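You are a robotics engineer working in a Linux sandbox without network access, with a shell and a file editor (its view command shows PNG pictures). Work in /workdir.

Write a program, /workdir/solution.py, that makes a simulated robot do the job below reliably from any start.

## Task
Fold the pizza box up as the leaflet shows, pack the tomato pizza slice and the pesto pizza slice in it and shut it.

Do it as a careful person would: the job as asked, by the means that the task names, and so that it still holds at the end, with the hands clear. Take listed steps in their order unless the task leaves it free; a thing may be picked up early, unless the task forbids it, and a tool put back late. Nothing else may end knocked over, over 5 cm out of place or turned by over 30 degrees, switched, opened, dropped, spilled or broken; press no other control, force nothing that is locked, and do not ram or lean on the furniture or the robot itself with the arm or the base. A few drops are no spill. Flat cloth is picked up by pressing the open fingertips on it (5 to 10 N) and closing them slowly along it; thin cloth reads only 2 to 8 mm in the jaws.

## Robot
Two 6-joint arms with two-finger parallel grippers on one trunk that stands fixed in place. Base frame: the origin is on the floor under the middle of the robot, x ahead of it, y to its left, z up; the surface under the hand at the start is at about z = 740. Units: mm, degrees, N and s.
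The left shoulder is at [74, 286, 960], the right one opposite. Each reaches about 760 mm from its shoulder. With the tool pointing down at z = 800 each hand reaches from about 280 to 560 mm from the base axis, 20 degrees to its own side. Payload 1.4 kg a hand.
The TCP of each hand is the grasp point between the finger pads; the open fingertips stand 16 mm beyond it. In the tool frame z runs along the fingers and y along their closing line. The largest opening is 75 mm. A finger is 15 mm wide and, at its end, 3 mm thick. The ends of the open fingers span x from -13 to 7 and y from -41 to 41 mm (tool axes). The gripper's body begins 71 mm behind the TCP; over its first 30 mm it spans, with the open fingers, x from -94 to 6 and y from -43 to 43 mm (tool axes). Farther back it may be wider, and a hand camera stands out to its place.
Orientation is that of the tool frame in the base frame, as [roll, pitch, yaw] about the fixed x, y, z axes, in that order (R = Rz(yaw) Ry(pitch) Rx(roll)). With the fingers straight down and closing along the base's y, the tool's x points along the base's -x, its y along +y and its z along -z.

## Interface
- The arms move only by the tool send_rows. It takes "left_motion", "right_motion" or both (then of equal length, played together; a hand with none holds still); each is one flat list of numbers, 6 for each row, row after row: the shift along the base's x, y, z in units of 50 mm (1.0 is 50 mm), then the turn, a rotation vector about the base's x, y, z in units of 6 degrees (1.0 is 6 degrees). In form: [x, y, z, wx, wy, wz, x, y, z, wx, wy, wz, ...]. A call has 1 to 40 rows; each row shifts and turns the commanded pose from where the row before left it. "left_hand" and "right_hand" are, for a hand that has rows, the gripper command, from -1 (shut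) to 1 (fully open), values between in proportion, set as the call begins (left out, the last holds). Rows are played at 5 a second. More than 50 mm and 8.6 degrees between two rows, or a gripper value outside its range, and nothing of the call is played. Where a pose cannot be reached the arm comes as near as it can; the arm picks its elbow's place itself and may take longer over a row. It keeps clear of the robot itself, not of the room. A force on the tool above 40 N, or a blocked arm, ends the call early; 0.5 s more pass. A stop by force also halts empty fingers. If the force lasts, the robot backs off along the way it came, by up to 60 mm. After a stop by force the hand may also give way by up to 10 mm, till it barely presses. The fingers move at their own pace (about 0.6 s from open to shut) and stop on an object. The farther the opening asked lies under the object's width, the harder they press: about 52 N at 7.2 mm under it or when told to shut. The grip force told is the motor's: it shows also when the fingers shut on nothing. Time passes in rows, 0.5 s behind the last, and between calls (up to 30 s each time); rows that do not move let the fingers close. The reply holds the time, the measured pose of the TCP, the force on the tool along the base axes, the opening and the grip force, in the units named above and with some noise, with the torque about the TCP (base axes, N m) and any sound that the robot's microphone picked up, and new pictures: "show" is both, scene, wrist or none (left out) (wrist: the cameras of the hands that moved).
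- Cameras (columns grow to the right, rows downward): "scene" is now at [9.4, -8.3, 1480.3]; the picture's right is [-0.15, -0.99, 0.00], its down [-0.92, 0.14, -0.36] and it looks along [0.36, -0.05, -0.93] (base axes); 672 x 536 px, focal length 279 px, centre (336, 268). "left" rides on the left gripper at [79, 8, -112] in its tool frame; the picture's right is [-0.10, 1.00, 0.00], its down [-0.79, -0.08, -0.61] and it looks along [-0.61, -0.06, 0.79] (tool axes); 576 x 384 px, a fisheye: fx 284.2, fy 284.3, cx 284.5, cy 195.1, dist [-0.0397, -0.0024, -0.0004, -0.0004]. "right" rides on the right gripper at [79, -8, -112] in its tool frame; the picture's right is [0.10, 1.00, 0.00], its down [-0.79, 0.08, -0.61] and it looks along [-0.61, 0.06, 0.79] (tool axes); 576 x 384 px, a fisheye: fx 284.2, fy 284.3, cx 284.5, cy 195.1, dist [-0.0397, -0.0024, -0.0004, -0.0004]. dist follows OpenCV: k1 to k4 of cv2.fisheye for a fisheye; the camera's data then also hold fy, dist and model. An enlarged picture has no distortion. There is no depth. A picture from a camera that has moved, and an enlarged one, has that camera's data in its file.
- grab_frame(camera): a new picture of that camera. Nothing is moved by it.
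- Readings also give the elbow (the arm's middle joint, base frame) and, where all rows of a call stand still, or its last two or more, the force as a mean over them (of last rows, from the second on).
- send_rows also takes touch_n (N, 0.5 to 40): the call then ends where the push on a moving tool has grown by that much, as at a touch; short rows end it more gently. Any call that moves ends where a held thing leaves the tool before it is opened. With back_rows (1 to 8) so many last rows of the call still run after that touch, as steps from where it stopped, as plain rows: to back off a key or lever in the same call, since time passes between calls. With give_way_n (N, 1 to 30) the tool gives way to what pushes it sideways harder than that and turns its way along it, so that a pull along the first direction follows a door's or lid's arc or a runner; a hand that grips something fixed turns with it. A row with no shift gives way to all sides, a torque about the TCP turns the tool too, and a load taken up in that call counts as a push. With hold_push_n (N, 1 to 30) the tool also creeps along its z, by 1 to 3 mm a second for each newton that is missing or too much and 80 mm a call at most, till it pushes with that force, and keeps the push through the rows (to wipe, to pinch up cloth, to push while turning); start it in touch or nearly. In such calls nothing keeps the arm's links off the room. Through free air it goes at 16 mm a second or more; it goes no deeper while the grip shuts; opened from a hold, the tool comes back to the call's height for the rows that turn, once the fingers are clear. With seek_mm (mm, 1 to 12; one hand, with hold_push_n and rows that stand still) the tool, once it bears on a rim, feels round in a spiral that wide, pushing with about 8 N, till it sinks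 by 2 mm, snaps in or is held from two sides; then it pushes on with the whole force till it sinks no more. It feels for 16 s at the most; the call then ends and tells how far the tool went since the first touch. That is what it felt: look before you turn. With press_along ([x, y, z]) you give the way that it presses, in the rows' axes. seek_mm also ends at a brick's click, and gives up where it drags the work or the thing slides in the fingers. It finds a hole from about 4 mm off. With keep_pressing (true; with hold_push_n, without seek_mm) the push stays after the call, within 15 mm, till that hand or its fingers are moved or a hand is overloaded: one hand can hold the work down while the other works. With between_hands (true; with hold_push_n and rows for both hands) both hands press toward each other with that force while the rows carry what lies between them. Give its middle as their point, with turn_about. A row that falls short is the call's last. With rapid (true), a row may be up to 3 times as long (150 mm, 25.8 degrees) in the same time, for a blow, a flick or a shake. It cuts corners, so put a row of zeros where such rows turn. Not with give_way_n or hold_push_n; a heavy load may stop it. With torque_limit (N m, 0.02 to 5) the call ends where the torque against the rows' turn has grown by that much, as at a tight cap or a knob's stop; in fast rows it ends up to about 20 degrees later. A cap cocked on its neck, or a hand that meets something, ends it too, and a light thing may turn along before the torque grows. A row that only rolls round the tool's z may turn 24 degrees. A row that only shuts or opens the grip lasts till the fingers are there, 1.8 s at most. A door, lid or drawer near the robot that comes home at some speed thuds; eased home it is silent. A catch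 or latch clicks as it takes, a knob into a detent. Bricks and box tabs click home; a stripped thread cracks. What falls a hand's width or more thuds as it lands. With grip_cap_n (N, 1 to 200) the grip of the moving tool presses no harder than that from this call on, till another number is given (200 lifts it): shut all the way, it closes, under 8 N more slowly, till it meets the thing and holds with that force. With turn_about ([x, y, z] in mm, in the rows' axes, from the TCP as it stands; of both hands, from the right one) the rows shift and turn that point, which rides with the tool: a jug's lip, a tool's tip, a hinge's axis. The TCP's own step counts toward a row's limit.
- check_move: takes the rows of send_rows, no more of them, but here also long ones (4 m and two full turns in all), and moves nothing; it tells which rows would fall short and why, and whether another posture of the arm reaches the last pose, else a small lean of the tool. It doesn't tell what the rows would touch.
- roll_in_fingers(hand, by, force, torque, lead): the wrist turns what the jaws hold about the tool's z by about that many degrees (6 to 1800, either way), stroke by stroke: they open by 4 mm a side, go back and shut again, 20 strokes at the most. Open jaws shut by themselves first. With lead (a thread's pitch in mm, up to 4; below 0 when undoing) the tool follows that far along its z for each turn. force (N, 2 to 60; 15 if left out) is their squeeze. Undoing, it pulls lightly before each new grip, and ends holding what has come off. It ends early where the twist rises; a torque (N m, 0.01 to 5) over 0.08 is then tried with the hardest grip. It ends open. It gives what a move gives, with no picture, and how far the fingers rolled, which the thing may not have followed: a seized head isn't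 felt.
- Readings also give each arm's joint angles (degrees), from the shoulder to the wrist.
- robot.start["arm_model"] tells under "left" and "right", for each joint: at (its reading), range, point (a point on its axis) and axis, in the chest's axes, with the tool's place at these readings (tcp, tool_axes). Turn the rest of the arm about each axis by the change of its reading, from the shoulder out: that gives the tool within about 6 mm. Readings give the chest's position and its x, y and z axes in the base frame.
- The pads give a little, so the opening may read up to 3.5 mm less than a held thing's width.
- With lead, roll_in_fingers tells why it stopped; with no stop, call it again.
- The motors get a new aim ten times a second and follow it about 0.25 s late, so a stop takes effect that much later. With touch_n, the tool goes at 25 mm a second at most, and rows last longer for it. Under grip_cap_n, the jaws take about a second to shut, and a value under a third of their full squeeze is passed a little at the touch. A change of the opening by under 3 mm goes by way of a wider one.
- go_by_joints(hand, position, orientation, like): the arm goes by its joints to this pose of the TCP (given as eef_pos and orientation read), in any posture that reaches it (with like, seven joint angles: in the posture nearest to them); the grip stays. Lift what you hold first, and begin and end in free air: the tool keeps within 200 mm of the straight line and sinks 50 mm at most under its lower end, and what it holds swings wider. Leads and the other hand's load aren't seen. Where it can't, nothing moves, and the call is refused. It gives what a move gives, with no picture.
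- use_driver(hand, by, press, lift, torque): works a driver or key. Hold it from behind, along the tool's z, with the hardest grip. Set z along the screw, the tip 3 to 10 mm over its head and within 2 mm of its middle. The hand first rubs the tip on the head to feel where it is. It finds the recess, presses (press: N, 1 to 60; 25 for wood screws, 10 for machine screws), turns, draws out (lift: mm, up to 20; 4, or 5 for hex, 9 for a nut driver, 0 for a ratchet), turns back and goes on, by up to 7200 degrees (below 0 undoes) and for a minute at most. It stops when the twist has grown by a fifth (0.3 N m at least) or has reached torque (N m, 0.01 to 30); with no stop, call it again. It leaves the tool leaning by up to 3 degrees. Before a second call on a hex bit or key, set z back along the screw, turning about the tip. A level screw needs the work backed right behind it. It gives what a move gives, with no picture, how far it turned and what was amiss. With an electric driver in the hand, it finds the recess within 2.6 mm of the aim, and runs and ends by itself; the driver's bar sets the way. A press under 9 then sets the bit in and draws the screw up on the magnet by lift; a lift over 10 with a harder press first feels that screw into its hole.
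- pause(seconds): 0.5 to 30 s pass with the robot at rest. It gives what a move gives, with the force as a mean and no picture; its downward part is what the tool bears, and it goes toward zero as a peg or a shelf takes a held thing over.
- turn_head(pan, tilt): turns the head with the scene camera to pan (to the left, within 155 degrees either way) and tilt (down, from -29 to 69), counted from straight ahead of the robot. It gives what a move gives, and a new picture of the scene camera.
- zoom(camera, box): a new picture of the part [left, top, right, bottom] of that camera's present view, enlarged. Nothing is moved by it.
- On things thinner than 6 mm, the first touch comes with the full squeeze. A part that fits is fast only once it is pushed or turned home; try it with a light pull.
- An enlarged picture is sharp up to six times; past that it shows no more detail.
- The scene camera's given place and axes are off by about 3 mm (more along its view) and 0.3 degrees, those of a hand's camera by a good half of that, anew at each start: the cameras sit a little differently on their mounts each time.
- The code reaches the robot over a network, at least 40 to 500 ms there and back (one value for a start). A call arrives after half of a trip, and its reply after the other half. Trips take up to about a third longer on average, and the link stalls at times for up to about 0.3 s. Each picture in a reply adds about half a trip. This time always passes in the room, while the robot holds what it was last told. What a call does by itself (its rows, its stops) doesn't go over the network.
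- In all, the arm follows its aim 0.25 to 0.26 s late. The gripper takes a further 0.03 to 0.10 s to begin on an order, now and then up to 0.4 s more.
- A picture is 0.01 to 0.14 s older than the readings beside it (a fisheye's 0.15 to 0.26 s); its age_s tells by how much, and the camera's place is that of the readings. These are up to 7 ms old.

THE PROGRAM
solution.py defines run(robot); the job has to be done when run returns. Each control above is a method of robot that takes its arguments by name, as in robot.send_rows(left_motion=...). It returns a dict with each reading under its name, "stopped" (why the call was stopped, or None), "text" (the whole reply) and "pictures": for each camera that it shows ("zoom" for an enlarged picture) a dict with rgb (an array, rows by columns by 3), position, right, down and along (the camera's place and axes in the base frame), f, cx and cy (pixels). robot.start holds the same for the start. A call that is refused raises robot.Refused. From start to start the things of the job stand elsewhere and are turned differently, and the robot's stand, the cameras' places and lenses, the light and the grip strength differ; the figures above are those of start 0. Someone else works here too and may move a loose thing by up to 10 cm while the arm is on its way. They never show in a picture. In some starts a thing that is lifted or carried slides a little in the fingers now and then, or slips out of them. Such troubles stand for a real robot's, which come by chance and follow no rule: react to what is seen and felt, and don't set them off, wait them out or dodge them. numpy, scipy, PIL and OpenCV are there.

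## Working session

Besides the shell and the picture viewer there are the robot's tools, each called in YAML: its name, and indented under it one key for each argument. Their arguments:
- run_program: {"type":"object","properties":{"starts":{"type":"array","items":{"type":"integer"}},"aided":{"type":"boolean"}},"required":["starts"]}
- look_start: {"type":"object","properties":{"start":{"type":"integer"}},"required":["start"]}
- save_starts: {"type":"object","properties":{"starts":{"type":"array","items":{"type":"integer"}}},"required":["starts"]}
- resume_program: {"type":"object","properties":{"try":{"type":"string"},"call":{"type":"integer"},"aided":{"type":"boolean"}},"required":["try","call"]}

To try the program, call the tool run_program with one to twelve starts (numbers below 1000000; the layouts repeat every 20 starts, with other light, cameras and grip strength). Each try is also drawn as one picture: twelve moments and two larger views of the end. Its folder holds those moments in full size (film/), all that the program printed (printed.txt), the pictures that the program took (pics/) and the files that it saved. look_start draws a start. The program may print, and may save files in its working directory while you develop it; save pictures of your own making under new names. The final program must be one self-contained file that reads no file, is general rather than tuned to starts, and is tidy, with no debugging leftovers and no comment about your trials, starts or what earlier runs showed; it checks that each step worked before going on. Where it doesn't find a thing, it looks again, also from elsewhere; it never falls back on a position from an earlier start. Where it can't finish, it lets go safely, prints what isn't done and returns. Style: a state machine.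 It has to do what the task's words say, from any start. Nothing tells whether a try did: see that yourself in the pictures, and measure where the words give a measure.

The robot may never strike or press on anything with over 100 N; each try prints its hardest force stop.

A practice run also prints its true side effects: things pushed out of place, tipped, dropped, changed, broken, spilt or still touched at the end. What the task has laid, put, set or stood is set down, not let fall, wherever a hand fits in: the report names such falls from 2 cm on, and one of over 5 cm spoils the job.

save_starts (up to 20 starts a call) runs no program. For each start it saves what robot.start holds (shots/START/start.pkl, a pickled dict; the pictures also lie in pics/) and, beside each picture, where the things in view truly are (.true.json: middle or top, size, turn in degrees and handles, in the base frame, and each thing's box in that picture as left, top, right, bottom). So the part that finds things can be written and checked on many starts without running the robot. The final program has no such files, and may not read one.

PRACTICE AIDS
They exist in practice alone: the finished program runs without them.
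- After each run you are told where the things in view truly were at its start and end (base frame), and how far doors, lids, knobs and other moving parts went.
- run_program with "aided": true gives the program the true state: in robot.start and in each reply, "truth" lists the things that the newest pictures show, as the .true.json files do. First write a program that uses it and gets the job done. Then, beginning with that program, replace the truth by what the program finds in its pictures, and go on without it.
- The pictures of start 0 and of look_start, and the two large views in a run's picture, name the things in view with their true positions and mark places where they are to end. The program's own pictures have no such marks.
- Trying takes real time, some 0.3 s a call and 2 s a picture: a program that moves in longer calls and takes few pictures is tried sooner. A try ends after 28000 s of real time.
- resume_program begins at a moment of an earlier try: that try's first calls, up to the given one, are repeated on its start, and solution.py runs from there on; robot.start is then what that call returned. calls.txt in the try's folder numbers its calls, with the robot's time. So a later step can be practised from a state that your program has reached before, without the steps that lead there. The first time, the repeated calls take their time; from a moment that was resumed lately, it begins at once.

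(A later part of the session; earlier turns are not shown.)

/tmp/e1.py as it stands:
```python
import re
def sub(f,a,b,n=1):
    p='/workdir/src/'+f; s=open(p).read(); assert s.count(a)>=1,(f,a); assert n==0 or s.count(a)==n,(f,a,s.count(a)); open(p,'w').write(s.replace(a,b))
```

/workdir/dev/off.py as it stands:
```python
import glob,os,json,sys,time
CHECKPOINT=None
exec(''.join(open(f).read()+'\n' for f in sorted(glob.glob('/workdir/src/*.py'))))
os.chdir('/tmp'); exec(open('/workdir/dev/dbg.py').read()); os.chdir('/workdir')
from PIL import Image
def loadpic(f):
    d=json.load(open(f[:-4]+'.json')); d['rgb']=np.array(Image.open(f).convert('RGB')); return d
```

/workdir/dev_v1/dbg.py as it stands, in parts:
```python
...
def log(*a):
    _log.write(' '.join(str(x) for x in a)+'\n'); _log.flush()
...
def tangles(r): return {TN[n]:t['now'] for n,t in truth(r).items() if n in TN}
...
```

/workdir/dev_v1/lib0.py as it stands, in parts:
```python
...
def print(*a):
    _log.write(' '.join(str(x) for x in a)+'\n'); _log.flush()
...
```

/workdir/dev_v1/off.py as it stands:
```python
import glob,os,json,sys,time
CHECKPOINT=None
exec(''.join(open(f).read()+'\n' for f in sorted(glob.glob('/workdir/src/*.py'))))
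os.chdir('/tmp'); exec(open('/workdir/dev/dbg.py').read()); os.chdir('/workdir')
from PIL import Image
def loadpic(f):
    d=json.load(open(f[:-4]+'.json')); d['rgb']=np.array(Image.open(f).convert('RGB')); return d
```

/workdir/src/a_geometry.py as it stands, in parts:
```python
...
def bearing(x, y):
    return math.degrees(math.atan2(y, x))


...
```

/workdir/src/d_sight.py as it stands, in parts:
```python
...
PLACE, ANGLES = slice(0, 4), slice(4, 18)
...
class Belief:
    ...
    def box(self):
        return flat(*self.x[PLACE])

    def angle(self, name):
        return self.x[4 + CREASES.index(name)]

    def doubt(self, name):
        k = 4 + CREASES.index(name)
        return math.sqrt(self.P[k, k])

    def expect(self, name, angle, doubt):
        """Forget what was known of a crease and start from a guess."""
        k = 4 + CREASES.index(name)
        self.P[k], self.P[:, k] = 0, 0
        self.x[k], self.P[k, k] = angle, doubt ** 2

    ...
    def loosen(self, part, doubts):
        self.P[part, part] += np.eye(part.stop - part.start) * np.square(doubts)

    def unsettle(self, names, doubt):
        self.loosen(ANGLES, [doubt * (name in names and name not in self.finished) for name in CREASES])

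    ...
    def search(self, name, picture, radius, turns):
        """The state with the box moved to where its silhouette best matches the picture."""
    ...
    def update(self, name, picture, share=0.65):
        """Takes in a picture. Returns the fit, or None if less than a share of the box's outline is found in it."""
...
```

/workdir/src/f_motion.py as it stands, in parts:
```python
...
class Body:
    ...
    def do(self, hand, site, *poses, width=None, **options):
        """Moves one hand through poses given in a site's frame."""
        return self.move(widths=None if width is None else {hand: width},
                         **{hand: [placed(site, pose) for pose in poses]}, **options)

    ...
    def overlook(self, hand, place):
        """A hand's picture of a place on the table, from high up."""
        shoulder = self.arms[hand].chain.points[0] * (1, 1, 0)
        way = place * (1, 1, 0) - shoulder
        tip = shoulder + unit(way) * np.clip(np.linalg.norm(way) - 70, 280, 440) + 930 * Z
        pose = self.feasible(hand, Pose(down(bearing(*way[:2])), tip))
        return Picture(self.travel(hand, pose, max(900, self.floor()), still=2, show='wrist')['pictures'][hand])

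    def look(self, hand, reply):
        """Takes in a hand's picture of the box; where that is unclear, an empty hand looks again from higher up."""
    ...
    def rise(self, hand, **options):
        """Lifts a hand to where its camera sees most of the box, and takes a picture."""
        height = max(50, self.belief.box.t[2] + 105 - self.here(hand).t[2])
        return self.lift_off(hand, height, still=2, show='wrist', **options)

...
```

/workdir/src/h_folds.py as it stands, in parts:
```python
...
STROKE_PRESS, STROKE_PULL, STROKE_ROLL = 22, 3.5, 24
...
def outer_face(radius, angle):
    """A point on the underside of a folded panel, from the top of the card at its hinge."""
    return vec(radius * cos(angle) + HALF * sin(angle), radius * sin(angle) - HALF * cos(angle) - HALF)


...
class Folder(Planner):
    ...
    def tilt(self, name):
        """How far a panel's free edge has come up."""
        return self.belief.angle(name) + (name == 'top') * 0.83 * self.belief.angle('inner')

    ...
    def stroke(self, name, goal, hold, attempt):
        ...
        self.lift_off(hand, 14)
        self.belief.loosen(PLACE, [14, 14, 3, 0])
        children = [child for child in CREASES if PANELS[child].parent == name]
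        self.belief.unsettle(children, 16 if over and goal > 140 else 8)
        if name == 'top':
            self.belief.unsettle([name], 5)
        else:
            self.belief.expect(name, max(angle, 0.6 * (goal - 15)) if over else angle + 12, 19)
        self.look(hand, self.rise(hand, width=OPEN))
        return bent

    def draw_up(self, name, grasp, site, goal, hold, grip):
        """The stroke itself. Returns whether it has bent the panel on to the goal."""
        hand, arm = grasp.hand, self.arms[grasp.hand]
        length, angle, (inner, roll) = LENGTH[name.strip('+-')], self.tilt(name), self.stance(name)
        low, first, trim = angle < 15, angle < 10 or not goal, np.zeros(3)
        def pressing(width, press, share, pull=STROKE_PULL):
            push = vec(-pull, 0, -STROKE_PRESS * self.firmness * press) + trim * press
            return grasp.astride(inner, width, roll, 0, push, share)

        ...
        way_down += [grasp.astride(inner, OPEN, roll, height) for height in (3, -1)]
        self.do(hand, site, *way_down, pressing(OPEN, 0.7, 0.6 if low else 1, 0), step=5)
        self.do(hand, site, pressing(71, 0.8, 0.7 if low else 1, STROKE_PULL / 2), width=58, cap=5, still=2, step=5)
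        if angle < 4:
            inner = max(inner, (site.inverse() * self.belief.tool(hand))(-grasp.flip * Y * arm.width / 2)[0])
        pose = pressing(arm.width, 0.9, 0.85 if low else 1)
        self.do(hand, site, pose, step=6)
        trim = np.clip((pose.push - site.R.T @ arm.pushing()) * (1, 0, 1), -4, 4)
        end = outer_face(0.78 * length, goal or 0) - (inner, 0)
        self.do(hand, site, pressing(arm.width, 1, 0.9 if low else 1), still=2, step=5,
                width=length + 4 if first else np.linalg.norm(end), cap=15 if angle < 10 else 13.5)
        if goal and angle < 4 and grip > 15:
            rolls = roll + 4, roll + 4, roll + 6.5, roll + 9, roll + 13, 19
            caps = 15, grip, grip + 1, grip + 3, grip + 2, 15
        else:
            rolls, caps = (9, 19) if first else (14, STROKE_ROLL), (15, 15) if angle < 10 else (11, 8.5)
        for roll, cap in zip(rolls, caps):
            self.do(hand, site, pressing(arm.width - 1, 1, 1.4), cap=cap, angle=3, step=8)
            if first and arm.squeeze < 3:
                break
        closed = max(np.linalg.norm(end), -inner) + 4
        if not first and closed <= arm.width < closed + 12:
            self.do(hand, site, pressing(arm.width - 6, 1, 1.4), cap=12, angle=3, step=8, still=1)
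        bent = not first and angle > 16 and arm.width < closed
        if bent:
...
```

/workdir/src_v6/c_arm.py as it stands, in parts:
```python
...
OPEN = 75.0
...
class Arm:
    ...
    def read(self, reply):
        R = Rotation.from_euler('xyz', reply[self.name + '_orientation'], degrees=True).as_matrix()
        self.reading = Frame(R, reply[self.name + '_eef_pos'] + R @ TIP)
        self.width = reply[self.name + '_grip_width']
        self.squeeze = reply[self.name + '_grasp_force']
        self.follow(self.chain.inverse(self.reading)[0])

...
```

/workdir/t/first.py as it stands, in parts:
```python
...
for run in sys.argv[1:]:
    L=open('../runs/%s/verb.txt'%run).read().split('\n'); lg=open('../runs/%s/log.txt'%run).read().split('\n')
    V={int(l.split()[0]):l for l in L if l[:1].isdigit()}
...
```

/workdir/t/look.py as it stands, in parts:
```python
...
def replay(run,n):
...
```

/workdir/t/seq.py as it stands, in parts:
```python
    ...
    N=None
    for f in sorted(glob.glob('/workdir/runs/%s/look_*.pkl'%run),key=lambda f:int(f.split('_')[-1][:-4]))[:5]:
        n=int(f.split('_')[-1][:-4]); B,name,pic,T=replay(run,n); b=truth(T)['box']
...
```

```bash
cd /workdir; W=170 sh L 078_start33 | sed -n 1,60p; W=170 sh L 078_start41 | sed -n 1,40p
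```

```text
3 == survey t=7 T(392,174,0,14,0) d(-4,-1,-0) 
6 == calibrate t=27 T(392,174,0,14,0) d(1,1,-0) 
16 side- (left, -1, 0) 0->-2 true 1 [386 173 14] d(-2,1,-0) 
31 side- (left, -1, 0) -2->0 true 6 [385 173 13] d(-2,1,-1) side- 1/6
46 side- (left, -1, 0) 0->10 true 12 [383 172 13] d(-3,-0,-1) 
57 side- (left, -1, 0) 10->18 true 22 [380 171 13] d(-5,-1,-1) 
72 side- (left, -1, 0) 18->44 true 28 bent 160 [408 183 15] d(-8,1,-1) side- 44/28
86 side- (left, -1, 0) 44->83 true 80 bent 160 [417 186 16] d(-6,1,-0) 
92 shift [417 186 16] goal [345. 100.] 0 -> [347 104 1]
106 side- (left, -1, 0) 83->85 true 80 bent 160 [353 104 2] d(-2,2,-0) side- 86/80
120 side- (left, -1, 0) 85->91 true 88 bent 170 [358 103 2] d(-3,1,0) be- -4/-14
130 side+ (left, 1, 0) 0->0 true 1 [362 103 1] d(1,1,-0) 
143 side+ (left, 1, 0) 0->0 true 2 [360 102 1] d(1,0,-0) 
 NOTE 155 stopped in row 3 (left hand): the force on the tool passed its limit at 40 N 
158 side+ (left, 1, 0) 0->4 true 8 [354 100 0] d(3,-2,0) 
 NOTE 167 stopped in row 4 (left hand): the force on the tool passed its limit at 40 N 
170 side+ (left, 1, 0) 4->12 true 14 [348 101 0] d(5,-1,1) 
182 side+ (left, 1, 0) 12->14 true 14 [313 107 -3] d(5,-1,-0) 
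199 side+ (left, 1, 0) 14->34 true 19 bent 160 [305 107 -4] d(11,-2,0) be- -20/-14 side+ 35/19
215 side+ (left, 1, 0) 34->99 true 19 bent 160 [294 142 -6] d(42,26,0) side+ 99/19
215 == side_walls t=585 T(252,116,0,-6,0) side+=19 side-=88 d(42,26,0) side+ 94/19
221 shift [294 142 -6] goal [345. 100.] -10 -> [295 113 -5]
229 shift [295 113 -5] goal [360. 100.] -10 -> [303 111 -6]
232 TROUBLE in ears [shift_box:1229, approach:1120, look:1110] the left camera does not show the box as expected
232 == recover t=655 T(252,116,0,-6,0) d(51,-5,-0) side+ 94/19
234 == survey t=671 T(252,116,0,-6,0) d(1,-0,-0) 
238 == calibrate t=695 T(252,116,0,-6,0) d(1,3,-0) be+ -7/0 side+ 39/19
248 shift [253 119 -6] goal [345. 100.] 0 -> [326 90 -3]
260 side+ (left, 1, 0) 38->27 true 27 [321 98 -4] d(0,1,0) be+ -7/0
 NOTE 268 stopped in row 4 (left hand): the force on the tool passed its limit at 40 N 
271 side+ (left, 1, 0) 27->29 true 29 [309 101 -5] d(-1,1,-0) be+ -7/0
286 side+ (left, 1, 0) 29->82 true 80 bent 160 [297 103 -6] d(1,1,0) be+ -7/-1
 NOTE 293 stopped in row 2 (left hand): the force on the tool passed its limit at 40 N 
296 side+ (left, 1, 10) 82->82 true 80 [281 105 -9] d(2,2,-1) 
303 shift [281 105 -9] goal [345. 100.] 0 -> [344 98 0]
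317 side+ (left, 1, 0) 82->82 true 80 bent 160 [320 99 0] d(1,3,-0) 
331 side+ (left, 1, 0) 82->100 true 80 bent 170 [306 98 -1] d(14,2,-0) side+ 100/80
331 == side_walls t=975 T(292,96,0,-1,0) side+=80 side-=87 d(14,2,-0) side+ 94/80
337 shift [306 98 -1] goal [345. 100.] -10 -> [349 100 -10]
360 shift [342 97 -10] goal [375. 100.] 0 -> [381 98 0]
376 shift [382 106 2] goal [330. 100.] 0 -> [335 99 0]
386 == ears t=1188 T(380,109,1,-19,0) be+=89 be-=88 fe+=77 fe-=88 d(-6,7,1) fe+ 87/77 side+ 92/80
401 top (left, -1, 0) 0->0 true 1 0 [381 113 -18] d(-1,-2,1) fe+ 87/77 side+ 92/80
413 shift [381 113 -18] goal [345. 100.] 0 -> [346 94 0]
428 top (left, -1, 0) 0->3 true 4 -1 [342 110 1] d(0,1,-1) fe+ 87/72 side+ 92/80
443 top (left, -1, 0) 3->6 true 7 0 [343 127 0] d(2,0,-2) fe+ 87/72 side+ 92/80
456 top (left, -1, 0) 6->10 true 10 1 [346 148 0] d(5,1,-2) fe+ 87/72 side+ 92/80
467 top (left, -1, 0) 10->10 true 10 1 [346 165 0] d(7,1,-1) fe+ 87/72 side+ 92/80
473 shift [346 165 0] goal [345. 100.] 0 -> [346 99 0]
484 top (left, -1, 0) 10->-1 true 12 1 [343 129 0] d(0,6,-1) fe+ 87/72 side+ 90/80 top -3/12
495 top (left, -1, 0) -1->9 true 12 1 [344 153 0] d(2,3,-1) fe+ 87/72 inner 13/1 side+ 89/80 top -1/12
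501 shift [344 153 0] goal [345. 100.] 0 -> [346 100 0]
515 top (left, -1, 0) 9->12 true 12 1 [348 118 1] d(3,5,-1) fe+ 87/68 inner 16/1 side+ 89/80 top -1/12
 NOTE 536 stopped in row 6 (right hand): the held thing left the tool
546 TROUBLE in front_wall [front_wall:1935, roll_front:1503, check_front:1512] the front wall has not stayed rolled in
550 == recover t=1573 T(344,115,0,2,0) d(1,0,-0) fe+ 87/79 inner 62/71 side+ 88/80 top 43/34
555 == survey t=1586 T(344,115,0,2,0) d(1,2,0) 
558 == calibrate t=1605 T(344,115,0,2,0) d(1,2,-0) fe+ 87/79 inner 57/71 side+ 88/80 top 46/34
 NOTE 576 stopped in row 3 (right hand): the held thing left the tool
 NOTE 577 stopped in row 3 (right hand): the held thing left the tool
3 == survey t=6 T(470,170,0,14,0) d(0,-4,-0) 
6 == calibrate t=27 T(470,170,0,14,0) d(1,-1,-0) 
17 side- (left, -1, 0) 0->7 true 13 [463 167 13] d(-1,-1,0) side- 7/13
28 side- (left, -1, 0) 7->13 true 23 [464 168 14] d(-1,-1,1) side- 13/23
43 side- (left, -1, 0) 13->55 true 32 bent 160 [484 179 16] d(-8,1,0) side- 55/32
57 side- (left, -1, 0) 55->84 true 81 bent 160 [494 178 16] d(-2,-2,0) 
63 shift [494 178 16] goal [390. 140.] 0 -> [387 138 0]
77 side- (left, -1, 0) 84->90 true 87 bent 160 [391 140 -1] d(-5,-3,0) be- 1/-11
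88 side+ (left, 1, 0) 0->9 true 11 [393 139 -1] d(-4,-3,-0) 
99 side+ (left, 1, 0) 9->24 true 27 [388 142 -2] d(-4,-1,0) 
 NOTE 108 stopped in row 6 (left hand): the arm was blocked (hand on something outside)
111 side+ (left, 1, 0) 24->71 true 70 [342 147 -8] d(0,-2,0) 
 NOTE 120 stopped in row 3 (left hand): the arm was blocked (hand on something outside)
123 side+ (left, 1, 0) 71->79 true 77 [308 151 -11] d(6,-7,0) 
131 shift [308 151 -11] goal [390. 120.] -10 -> [382 128 -9]
146 side+ (left, 1, 0) 79->80 true 78 bent 160 [358 135 -11] d(-1,-6,3) 
160 side+ (left, 1, 0) 80->82 true 80 bent 170 [340 148 -12] d(7,-1,3) 
167 shift [340 148 -12] goal [390. 120.] -10 -> [384 120 -10]
182 side+ (left, 1, 10) 82->81 true 80 bent 170 [364 123 -12] d(3,-1,3) 
 NOTE 190 stopped in row 3 (left hand): the arm was blocked (hand on something outside)
193 side+ (left, 1, 0) 81->109 true 81 [342 132 -17] d(21,-10,4) be+ -6/1 side+ 110/81
193 == side_walls t=658 T(321,142,0,-21,0) side+=81 side-=86 d(21,-10,4) be+ -6/1 side+ 94/81
213 TROUBLE in ears [shift:2055, shift_box:1233, look:1110] the left camera does not show the box as expected
213 == recover t=759 T(385,117,0,-13,0) d(5,3,3) be+ -6/1 side+ 93/81
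215 == survey t=768 T(385,117,0,-13,0) d(0,-1,0) be+ -8/1
219 == calibrate t=790 T(385,117,0,-13,0) d(0,-1,-0) be+ -7/1 side+ 92/81
238 TROUBLE in ears [shift_box:1229, approach:1120, look:1110] the left camera does not show the box as expected
238 == recover t=877 T(390,108,1,-6,0) d(-5,4,-0) side+ 92/81
240 == survey t=886 T(390,108,1,-6,0) d(1,-1,0) 
243 == calibrate t=904 T(390,108,1,-6,0) d(1,-1,0) fe+ -5/0 side+ 91/81
246 TROUBLE in ears [shift_box:1229, approach:1120, look:1110] the left camera does not show the box as expected
246 == recover t=916 T(390,108,1,-6,0) d(1,-1,0) fe+ -5/0 side+ 91/81
248 == survey t=924 T(390,108,1,-6,0) d(1,-1,0) 
251 == calibrate t=943 T(390,108,1,-6,0) d(1,-1,0) fe+ -5/0 side+ 90/81
257 shift [391 107 -6] goal [390. 100.] -30 -> [390 100 -30]
269 == ears t=1021 T(417,99,1,-41,0) be+=84 be-=88 fe+=80 fe-=89 d(-1,1,2) fe+ 87/80 side+ 90/82
275 shift [416 100 -39] goal [390. 120.] -10 -> [393 117 -10]
286 top (left, -1, 0) 0->0 true 6 -1 [397 121 -11] d(3,2,-0) fe+ 87/80 side+ 88/81 top 0/6
297 top (left, -1, 0) 0->4 true 8 -1 [405 126 -12] d(4,1,0) fe+ 87/80 side+ 88/82 top 2/8
308 top (left, -1, 0) 4->9 true 10 -1 [407 127 -12] d(5,-0,0) fe+ 87/80 side+ 88/82
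```

```bash
cd /workdir; sh V 078_start41 132 161 side+; echo; sh V 078_start41 64 78 side-; W=170 sh L 078_start34 | sed -n 1,16p
```

```text
132 travel l[60 3 70] w74.8 g0 F[0 0 2] W2 T(387,132,0,-12,0) side+=77
133 travel l[73 0 58] w74.8 g0 F[1 0 -1] W0 T(387,132,0,-12,0) side+=77
 LOOK left 105/105 d(-4,-4,3)
134 stroke l[71 0 19] w74.8 g0 F[0 0 0] W1 T(387,132,0,-12,0) side+=77
 LOOK left 60/60 d(-4,-4,2)
135 draw_up l[61 -2 5] w74.5 g0 F[1 0 -10] W9 T(387,132,0,-12,0) side+=77
136 draw_up l[55 -1 2] w58.3 g0 F[0 0 -11] W12 T(388,132,0,-12,0) side+=90
137 draw_up l[52 -2 2] w58.3 g0 F[-1 1 -13] W14 T(388,132,0,-12,0) side+=91
138 draw_up l[45 -1 -2] w32.6 g3 F[-3 1 -17] W16 T(385,132,0,-11,0) side+=136
139 draw_up l[37 -1 -3] w26.5 g3 F[-4 1 -16] W15 T(370,137,0,-13,0) side+=115
140 draw_up l[29 -1 -1] w26.2 g0 F[-4 1 -15] W17 T(363,139,0,-14,0) side+=113
141 draw_up l[30 -2 -1] w26.1 g0 F[-4 1 -15] W19 T(363,139,0,-14,0) side+=113
142 draw_up l[30 -5 0] w26.4 g0 F[-2 1 -14] W15 T(362,140,0,-14,0) side+=112
143 draw_up l[30 -4 0] w26.4 g0 F[-2 1 -14] W14 T(362,140,0,-14,0) side+=112
144 draw_up l[44 -1 9] w51.0 g0 F[1 0 -4] W3 T(359,141,0,-14,0) side+=78
145 stroke l[43 -2 23] w51.1 g0 F[-1 -1 2] W1 T(359,141,0,-14,0) side+=78
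146 rise l[42 -4 103] w74.9 g0 F[-1 -1 2] W0 T(359,141,0,-14,0) side+=78
 LOOK left 86/86 d(-1,-6,3)
 ARRANGE 'left', 1, 0) at [358. 135. -11.] 0.0s
147 travel l[74 1 57] w74.9 g0 F[0 0 -1] W0 T(359,141,0,-14,0) side+=78
 LOOK left 80/81 d(3,-7,3)
148 stroke l[73 1 20] w74.9 g0 F[1 0 -3] W1 T(359,141,0,-14,0) side+=78
 LOOK left 56/56 d(2,-5,3)
149 draw_up l[62 -2 6] w74.8 g0 F[2 0 -11] W10 T(359,141,0,-14,0) side+=78
150 draw_up l[55 -2 4] w58.5 g0 F[1 1 -13] W12 T(360,141,0,-14,0) side+=89
151 draw_up l[51 -2 2] w58.3 g0 F[-2 1 -14] W15 T(360,141,0,-14,0) side+=90
152 draw_up l[47 -2 -1] w27.0 g3 F[-3 1 -18] W15 T(356,142,0,-14,0) side+=137
153 draw_up l[40 -3 -1] w24.6 g5 F[-4 0 -18] W18 T(347,143,0,-14,0) side+=137
154 draw_up l[31 -4 0] w23.5 g1 F[-4 1 -18] W18 T(340,146,0,-15,0) side+=131
155 draw_up l[33 -4 1] w23.5 g1 F[-4 1 -17] W18 T(340,146,0,-15,0) side+=131
156 draw_up l[35 -5 1] w23.5 g3 F[-3 0 -17] W15 T(339,146,0,-15,0) side+=135
157 draw_up l[35 -5 1] w23.5 g2 F[-3 0 -17] W15 T(339,147,0,-15,0) side+=135
158 draw_up l[44 0 5] w48.7 g0 F[1 0 -5] W4 T(333,149,0,-15,0) side+=80
159 stroke l[43 -2 18] w48.7 g0 F[0 0 1] W0 T(333,149,0,-15,0) side+=80
160 rise l[44 -5 106] w74.8 g0 F[0 0 0] W1 T(333,149,0,-15,0) side+=80
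 LOOK left 78/78 d(7,-1,3)
161 travel l[72 -29 77] w36.0 g0 F[0 0 -1] W1 T(333,149,0,-15,0) side+=80

64 travel l[-75 2 57] w74.8 g0 F[0 0 2] W1 T(396,143,1,-1,0) side-=81
 LOOK left 118/125 d(-8,-6,1)
65 stroke l[-76 2 20] w74.8 g0 F[0 0 1] W0 T(396,143,1,-1,0) side-=81
 LOOK left 100/105 d(-7,-6,1)
66 draw_up l[-70 1 8] w74.7 g0 F[-2 0 -12] W14 T(396,143,0,-1,0) side-=81
67 draw_up l[-64 0 4] w56.3 g0 F[-1 -1 -12] W14 T(394,142,0,-1,0) side-=86
68 draw_up l[-61 2 5] w56.3 g0 F[2 -1 -17] W16 T(394,142,0,-1,0) side-=87
69 draw_up l[-54 1 1] w38.4 g12 F[3 -1 -20] W21 T(393,142,0,-1,0) side-=135
70 draw_up l[-52 3 1] w37.9 g8 F[3 -1 -21] W20 T(394,142,0,-1,0) side-=136
71 draw_up l[-48 2 3] w33.2 g6 F[4 -1 -20] W22 T(394,142,0,-1,0) side-=138
72 draw_up l[-48 4 2] w27.4 g5 F[5 -1 -21] W19 T(394,142,0,-1,0) side-=143
73 draw_up l[-46 3 4] w27.2 g5 F[4 0 -16] W19 T(394,142,0,-1,0) side-=145
74 draw_up l[-47 3 4] w27.1 g4 F[4 0 -16] W17 T(394,142,0,-1,0) side-=146
75 draw_up l[-60 3 11] w52.0 g0 F[1 0 -2] W5 T(394,142,0,-1,0) side-=94
76 stroke l[-60 6 25] w51.9 g0 F[1 0 3] W1 T(396,143,0,-1,0) side-=87
77 rise l[-62 8 103] w75.0 g0 F[1 -1 5] W0 T(396,143,0,-1,0) side-=87
 LOOK left 138/139 d(-5,-3,0) be- 1/-11
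 ARRANGE 'left', 1, 0) at [390.6 140.1 -0.5] 0.0s
78 travel l[89 4 48] w75.0 g0 F[0 0 0] W1 T(396,143,0,-1,0) side-=87
 LOOK left 98/104 d(-2,-5,-0)
3 == survey t=10 T(363,202,0,-16,0) d(-1,-4,-0) 
6 == calibrate t=29 T(363,202,0,-16,0) d(-0,-1,-0) 
17 side- (left, 1, 0) 0->10 true 12 [356 203 -17] d(-1,-0,-1) 
28 side- (left, 1, 10) 10->27 true 28 [353 203 -17] d(-3,-0,-0) 
42 side- (left, 1, 0) 27->83 true 82 bent 160 [352 202 -18] d(-6,-1,-1) 
51 shift [352 202 -18] goal [345. 100.] 0 -> [343 105 -8]
65 side- (left, -1, 0) 83->90 true 88 bent 160 [344 106 -8] d(-6,-0,-1) be- -1/-14
76 side+ (left, 1, 0) 0->9 true 14 [346 108 -9] d(-2,2,-2) 
 NOTE 85 stopped in row 2 (left hand): the arm was blocked (hand on something outside)
88 side+ (left, 1, 0) 9->30 true 30 [342 104 -8] d(0,-3,-0) 
103 side+ (left, 1, 0) 30->83 true 82 bent 160 [325 109 -10] d(1,-3,-0) 
117 side+ (left, 1, 0) 83->89 true 88 bent 160 [312 115 -12] d(2,-0,-1) be+ 0/-10
117 == side_walls t=357 T(310,115,1,-11,0) side+=88 side-=88 d(2,-0,-1) be+ 0/-10
124 shift [312 115 -12] goal [345. 100.] -10 -> [342 101 -10]
146 shift [343 83 3] goal [345. 120.] 10 -> [345 121 11]
160 shift [348 120 10] goal [345. 100.] 0 -> [344 102 0]
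```

```bash
cd /workdir; cat t/lk.py; ls t | tr '\n' ' '; cat dev/dbg.py | head -70
```

```text
exec(open('/workdir/t/look.py').read().split("if __name__")[0])
ims=[]
for a in sys.argv[1:]:
    run,n=a.split(':'); B,name,pic,T=replay(run,int(n)); s=bstr(B); f=B.fit(name,pic); g=B.update(name,pic)
    print(a,name,s,'|',tstr(T),'| first',f.agree.sum(),f.judged.sum(),'after',g and '%d/%d %s'%(g.agree.sum(),g.judged.sum(),bstr(B)))
    im=cv2.resize(overlay(B,name,pic,g or f),(691,461),interpolation=cv2.INTER_AREA); cv2.putText(im,a[4:],(5,20),0,0.6,(255,255,0),2); ims.append(im)
if len(ims)%2: ims.append(ims[0]*0)
Image.fromarray(np.vstack([np.hstack(ims[i:i+2]) for i in range(0,len(ims),2)])).save('/tmp/a.png')
d1.py edge.py first.py fit_off.py lk.py look.py ls.py offs.py pl.py plan.py q0.py relook.py room.py room2.py s0.py s1.py s2.py s3.py s4.py seq.py smoke.py strokes.py t10.py true_off.py import pickle, base64, io, time
T0=time.time(); CALLS=open('calltimes.txt','w')
np.set_printoptions(precision=1,suppress=True,linewidth=200)
_log=open('log.txt','w')
def log(*a):
    _log.write(' '.join(str(x) for x in a)+'\n'); _log.flush()
TN={'right side':'side+','left side':'side-','right front ear':'front ear+','left front ear':'front ear-','right back ear':'back ear+','left back ear':'back ear-','front wall':'front','wall top':'top','inner wall':'inner','back wall':'back','lid':'lid','right lid wing':'wing+','left lid wing':'wing-','lid flap':'flap'}
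SH=lambda n:n.replace('front ear','fe').replace('back ear','be')
def truth(r): return {t['name'].replace('pizza box ','').replace('pizza box','box'):t for t in r.get('truth',[])}
def tangles(r): return {TN[n]:t['now'] for n,t in truth(r).items() if n in TN}
def tstr(r,only=None):
    b=truth(r).get('box')
    return ('T(%d,%d,%d,%d,%d) '%(*b['centre'][:2],b['centre'][2]-741,b['yaw'],b['tilt']) if b else 'T ')+' '.join('%s=%d'%(SH(n),round(a)) for n,a in sorted(tangles(r).items()) if abs(a)>1.5 and (not only or any(o in n for o in only)))
def bstr(B,only=None): return 'B(%.0f,%.0f,%.1f) '%tuple(B.x[:3])+' '.join('%s=%d'%(SH(n),round(B.angle(n))) for n in sorted(CREASES) if abs(B.angle(n))>1.5 and (not only or any(o in n for o in only)))
class Spy:
    """counts calls, logs notes"""
    def __init__(s,robot,n=0): s.r=robot; s.start=robot.start; s.Refused=robot.Refused; s.n=n
    def __getattr__(s,name):
        def call(**k):
            t=time.time(); r=getattr(s.r,name)(**k); s.n+=1; CALLS.write('%d %s at %.1f took %.1f sim %.1f pics %d\n'%(s.n,name,t-T0,time.time()-t,r.get('time_s',0),len(r.get('pictures') or {}))); CALLS.flush()
            if name!='check_move':
              for l in r['text'].split('\n'):
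                if not l.startswith(('time_s','left_','right_','chest','head pan','left joints allow','right joints allow','stops so far')) and name!='zoom': log('  NOTE',s.n,l[:200])
            return r
        return call
def overlay(B,name,pic,fit=None):
    im=cv2.resize(pic.data['rgb'],None,fx=2,fy=2,interpolation=cv2.INTER_CUBIC); x=B.x if fit is None else fit.x
    idx,own,al,asd,fac,ont=B.outline(name,pic,x)
    if len(idx):
      pts=B.linearise(name,pic,x,idx,own,np.zeros(2))[2]; u=pic.project(B.camera(name,pic,x)[0].inverse()(pts))
      good=set(fit.index[fit.agree]) if fit else set()
      for i,p,o in zip(idx,u,ont): cv2.circle(im,(int(p[0]*2+1),int(p[1]*2+1)),2,(0,0,255) if i in good else (255,0,0) if o else (255,0,255),-1)
    return im
def save(job,tag):
    r=job.robot; job.robot=None; rep=job.__dict__.pop('reply',None); job.__dict__.pop('picture',None)
    pickle.dump((r.n,freeze(job)),open('cp_%s.pkl'%tag,'wb')); job.robot=r; job.reply=rep; log('== checkpoint',tag,'call',r.n)
def freeze(o):
    if isinstance(o,(Frame,Pose)): return ('@',type(o).__name__,[freeze(v) for v in o])
    if isinstance(o,np.ndarray): return ('#',o.tolist())
    if isinstance(o,np.generic): return o.item()
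    if isinstance(o,dict): return {k:freeze(v) for k,v in o.items()}
    if isinstance(o,list): return [freeze(v) for v in o]
    if isinstance(o,tuple) and hasattr(o,'_fields'): return ('@',type(o).__name__,[freeze(v) for v in o])
    if hasattr(o,'__dict__') and type(o).__name__ in globals(): return ('$',type(o).__name__,freeze(o.__dict__))
    return o
def thaw(o):
    if isinstance(o,tuple) and o and isinstance(o[0],str):
        if o[0]=='@': return globals()[o[1]](*[thaw(v) for v in o[2]])
        if o[0]=='#': return np.array(o[1])
        if o[0]=='$':
            c=globals()[o[1]]; r=c.__new__(c); r.__dict__.update(thaw(o[2])); return r
    if isinstance(o,dict): return {k:thaw(v) for k,v in o.items()}
    if isinstance(o,list): return [thaw(v) for v in o]
    return o
def restore(robot):
    n,st=pickle.loads(base64.b64decode(CHECKPOINT)); job=thaw(st); job.robot=Spy(robot,n); job.belief.arms=job.arms; job.reply=robot.start
    return job
```

```bash
cd /workdir; cat t/look.py; cat > /tmp/x1.py <<'E'
exec(open('/workdir/t/look.py').read().split("if __name__")[0])
import glob,re
for d in sorted(glob.glob('/workdir/runs/078*')):
    run=d.split('/')[-1]; L=open(d+'/log.txt').read()
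    a=[int(x) for x in re.findall(r'(\d+) == side_walls',L)][-1]; b=[int(x) for x in re.findall(r'(\d+) == ears',L)][0]
    ns=sorted(n for n in (int(re.search(r'look_(\d+)',f)[1]) for f in glob.glob(d+'/look_*.pkl')) if a<n<=b)[:5]
    o=''
    for n in ns:
        try: B,name,pic,T=replay(run,n)
        except Exception as e: continue
        t=tangles(T)
        for s in ('side-','side+'): B.finished.discard(s); B.expect(s,88,10)
        g=B.update(name,pic)
        o+=' | %d '%n+(' '.join('%+d(%.0f)'%(round(B.angle(s)-t.get(s,0)),B.doubt(s)) for s in ('side-','side+')) if g else 'none')
    print(run[9:],round(t.get('side-',0)),round(t.get('side+',0)),o)
E
cd t; time python3 /tmp/x1.py
```

```text
exec(open('/workdir/dev/off.py').read())
def replay(run,n):
    d='/workdir/runs/%s/'%run; L=pickle.load(open(d+'look_%d.pkl'%n,'rb')); name,(x,P,pal,arms),T=L[:3]
    arms=thaw(arms); fs=sorted(glob.glob(d+'pics/*_%s.json'%name))
    if len(L)>3:
        f=min(fs,key=lambda f:(lambda j:np.abs(np.array(j['position'])-L[3][0]).sum()+abs(j.get('age_s',0)-L[3][1]))(json.load(open(f))))
    else:
        ns=[k for k in sorted(int(os.path.basename(f)[5:-4]) for f in glob.glob(d+'look_*.pkl')) if pickle.load(open(d+'look_%d.pkl'%k,'rb'))[0]==name]; f=fs[1+ns.index(n)]
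    pic=Picture(loadpic(f[:-5]+'.png')); B=Belief.__new__(Belief); B.x,B.P,B.palettes,B.arms=x,P,thaw(pal),arms
    B.finished=set(); B.room=None
    if len(L)>4: B.__dict__.update(L[4])
    cps=[f for f in glob.glob(d+'cp_*.pkl') if int(f.split('_')[-1][:-4])<=n]
    if cps:
        B.room=Room.__new__(Room); B.room.__dict__.update(pickle.load(open(max(cps,key=lambda f:int(f.split('_')[-1][:-4])),'rb'))[3])
    return B,name,pic,dict(truth=T or [])
if __name__=='__main__' and len(sys.argv)>1 and sys.argv[0].endswith('look.py'):
    ims=[]
    for a in sys.argv[1:]:
        run,n=a.split(':'); B,name,pic,T=replay(run,int(n)); print(a,name,bstr(B),'|',tstr(T),B.palettes[name].__dict__,B.x[OFFSETS[name]], name!='scene' and B.arms[name].lens_shift)
        im0=overlay(B,name,pic); f=B.fit(name,pic); print('  first',f.agree.sum(),f.judged.sum()); g=B.update(name,pic); print('  after',g and (g.agree.sum(),g.judged.sum()),bstr(B),B.x[OFFSETS[name]])
        ims.append(np.hstack([cv2.resize(i,(691,461),interpolation=cv2.INTER_AREA) for i in (im0,overlay(B,name,pic,g or f))]))
    Image.fromarray(np.vstack(ims)).save('/tmp/a.png')
22 89 86  | 183 +1(1) +1(2) | 188 +2(1) +2(1) | 189 -1(1) +1(2) | 196 +0(3) +2(2) | 197 -1(2) -1(1)
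24 86 85  | 141 +3(3) +1(5) | 146 +4(2) +6(8) | 148 +3(2) +5(2) | 155 +5(7) +2(2) | 156 +2(1) +2(2)
26 86 89  | 119 +2(1) +1(1) | 124 +2(1) +1(1) | 125 +0(1) +0(2) | 132 +2(4) +1(2) | 133 +1(3) -1(4)
27 89 87  | 156 +0(2) +1(2) | 161 +1(2) +1(1) | 163 -2(1) +2(3) | 170 -2(3) +2(2) | 171 +1(1) +1(2)
28 88 88  | 161 -1(1) +2(2) | 168 +0(3) +2(2) | 169 +1(2) +0(2) | 176 +0(10) +1(1) | 177 +3(1) +1(2)
30 89 88  | 165 -2(2) -1(3) | 172 +0(4) +1(2) | 173 +0(1) +1(2) | 178 +4(1) +1(1) | 179 +2(2) +0(3)
32 89 88  | 154 +3(1) -1(2) | 159 +2(1) +1(1) | 161 -1(2) +3(2) | 168 -1(2) +1(2) | 169 +1(2) -1(2)
33 88 80  | 332 +1(14) +5(1) | 337 +3(3) +2(2) | 339 -1(1) +1(3) | 346 +1(4) +1(2) | 347 +1(2) +0(1)
34 88 87  | 119 +2(3) +1(2) | 124 +2(2) +1(2) | 125 +0(2) -1(2) | 132 +3(4) +1(2) | 133 +1(3) +0(1)
35 86 90  | 165 -2(1) +3(2) | 172 -1(3) +2(2) | 173 +1(2) -1(3) | 180 +2(10) +1(1) | 181 +2(2) -1(3)
38 89 88  | 208 -8(10) -1(2) | 213 +1(1) +1(1) | 215 +0(1) +3(5) | 222 +0(14) +2(1) | 223 +1(2) -1(2)
41 87 81  | 195 -1(1) -1(3) | 202 +1(10) +4(2) | 203 +1(10) +5(1) | 204 +2(7) +2(2) | 205 +1(10) +4(1)
real	1m11.411s
user	1m10.732s
sys	0m0.351s
```

```bash
cd /workdir/t; python3 lk.py 078_start33:215 078_start33:331 078_start41:193 078_start41:160
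```

```text
Traceback (most recent call last):
  File "/workdir/t/lk.py", line 4, in <module>
    run,n=a.split(':'); B,name,pic,T=replay(run,int(n)); s=bstr(B); f=B.fit(name,pic); g=B.update(name,pic)
                                     ~~~~~~^^^^^^^^^^^^
  File "<string>", line 3, in replay
FileNotFoundError: [Errno 2] No such file or directory: '/workdir/runs/078_start33/look_215.pkl'
```

View /tmp/a.png

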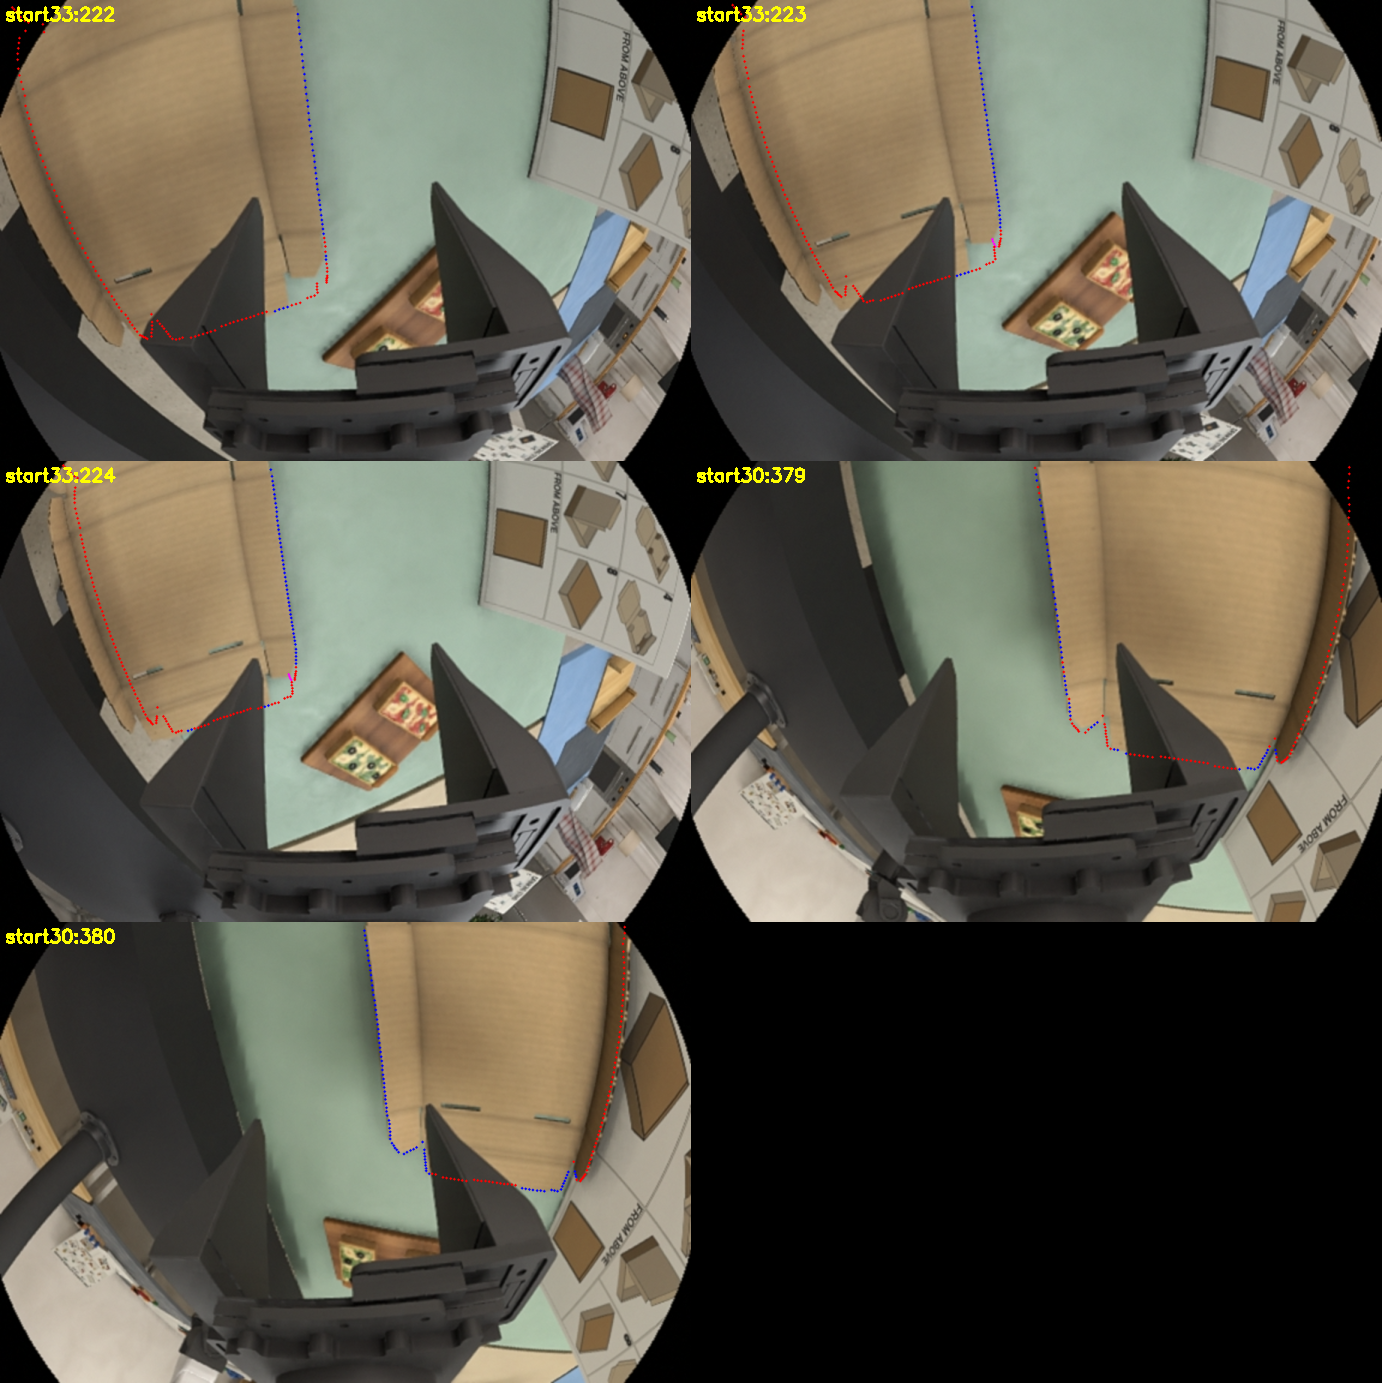

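```bash
cd /workdir; rm -rf src_v7; cp -r src src_v7; cat > /tmp/e.py <<'E'
exec(open('/tmp/e1.py').read())
sub('h_folds.py',"""        self.look(hand, self.rise(hand, width=OPEN))
        return bent
""","""        self.look(hand, self.rise(hand, width=OPEN))
        if goal and self.tilt(name) > 84:
            self.belief.loosen(PLACE, [8, 8, 2, 0])
            self.belief.unsettle([name], 6)
            self.belief.update(hand, self.overlook(hand, self.belief.box(50 * Y)))
        return bent
""")
sub('h_folds.py',"""        end = outer_face(0.78 * length, goal or 0) - (inner, 0)
""","""        end = outer_face(0.78 * length, goal or 0) - (inner, 0)
        if goal and angle > 55:
            roll = max(roll, min(STROKE_ROLL, bearing(-inner, 0.62 * length)))
            self.do(hand, site, pressing(arm.width, 1, 1.2), angle=3, step=8)
""")
sub('h_folds.py',"""            rolls, caps = (9, 19) if first else (14, STROKE_ROLL), (15, 15) if angle < 10 else (11, 8.5)
""","""            rolls = (9, 19) if first else (max(roll, 14), STROKE_ROLL)
            caps = (15, 15) if angle < 10 else (11, 8.5)
""")
E
python3 /tmp/e.py; W=190 sh L 078_start27 | sed -n '/== back_wall/,$p' | head -40
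```

```text
525 == back_wall t=1520 T(336,92,0,-1,0) back=37 be+=88 be-=88 d(-0,0,-0) inner 89/98 top 89/81 wing- 96/89
544 laid tomato (right, 0, -12, 90) true[36 1 3] yaw 89 tilt 0
 NOTE 556 stopped in row 12 (right hand): the held thing left the tool
557 TROUBLE in packing [lay:2070, lay_in:1803, check_grip:1776] the pesto slice is not in the fingers
561 == recover t=1619 T(336,92,0,-1,0) d(0,1,-1) inner 89/98 top 89/81 wing- 96/89
564 == survey t=1628 T(336,92,0,-1,0) d(3,-1,0) wing- 96/89
568 == calibrate t=1647 T(336,92,0,-1,0) d(3,-1,0) inner 89/98 top 89/81 wing- 96/89
582 TROUBLE in packing [lay:2070, lay_in:1808, look:1110] the right camera does not show the box as expected
590 == recover t=1704 T(350,222,0,-32,0) d(-11,-131,31) inner 89/98 top 89/81 wing- 96/89
592 == survey t=1709 T(350,222,0,-32,0) d(7,2,-0) inner 89/98 top 89/81 wing- 96/89
595 == calibrate t=1727 T(350,222,0,-32,0) d(3,3,-0) inner 89/98 top 89/81 wing- 96/89
606 shift [352 224 -32] goal [330. 100.] 0 -> [328 103 1]
616 TROUBLE in packing [lay:2070, lay_in:1808, look:1110] the right camera does not show the box as expected
624 == recover t=1806 T(333,235,0,-31,0) d(-5,-132,32) inner 89/98 top 89/81 wing- 96/89
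626 == survey t=1811 T(333,235,0,-31,0) d(5,3,0) inner 89/98 top 89/81 wing- 96/89
629 == calibrate t=1829 T(333,235,0,-31,0) d(0,4,1) inner 89/98 top 89/81 wing- 96/89
642 shift [333 238 -31] goal [330. 100.] 0 -> [328 102 0]
652 TROUBLE in packing [lay:2070, lay_in:1808, look:1110] the right camera does not show the box as expected
660 == recover t=1912 T(335,229,0,-32,0) d(-7,-127,32) inner 89/98 top 89/81 wing- 96/89
662 == survey t=1917 T(335,229,0,-32,0) d(4,4,1) inner 89/98 top 89/81 wing- 96/89
665 == calibrate t=1935 T(335,229,0,-32,0) d(1,4,1) inner 89/98 top 89/81 wing- 96/89
676 shift [335 233 -31] goal [330. 100.] 0 -> [329 102 1]
686 TROUBLE in packing [lay:2070, lay_in:1808, look:1110] the right camera does not show the box as expected
694 == recover t=2014 T(338,228,0,-34,0) d(-9,-126,35) back 44/36 inner 89/98 top 89/81 wing- 96/89
696 == survey t=2019 T(338,228,0,-34,0) d(3,6,1) inner 89/98 top 89/81 wing- 96/89
699 == calibrate t=2037 T(338,228,0,-34,0) d(1,5,2) inner 89/98 top 89/81 wing- 96/89
710 shift [339 232 -33] goal [330. 60.] 10 -> [331 59 10]
720 TROUBLE in packing [lay:2070, lay_in:1808, look:1110] the right camera does not show the box as expected
728 == recover t=2117 T(324,184,0,-22,0) d(7,-125,32) back 44/36 inner 89/98 top 89/81 wing- 96/89
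730 == survey t=2122 T(324,184,0,-22,0) d(-0,5,1) top 89/81 wing- 96/89
733 == calibrate t=2141 T(324,184,0,-22,0) d(0,5,1) inner 89/98 top 89/81 wing- 96/89
744 shift [324 188 -21] goal [330. 60.] 10 -> [333 58 10]
754 TROUBLE in packing [lay:2070, lay_in:1808, look:1110] the right camera does not show the box as expected
```

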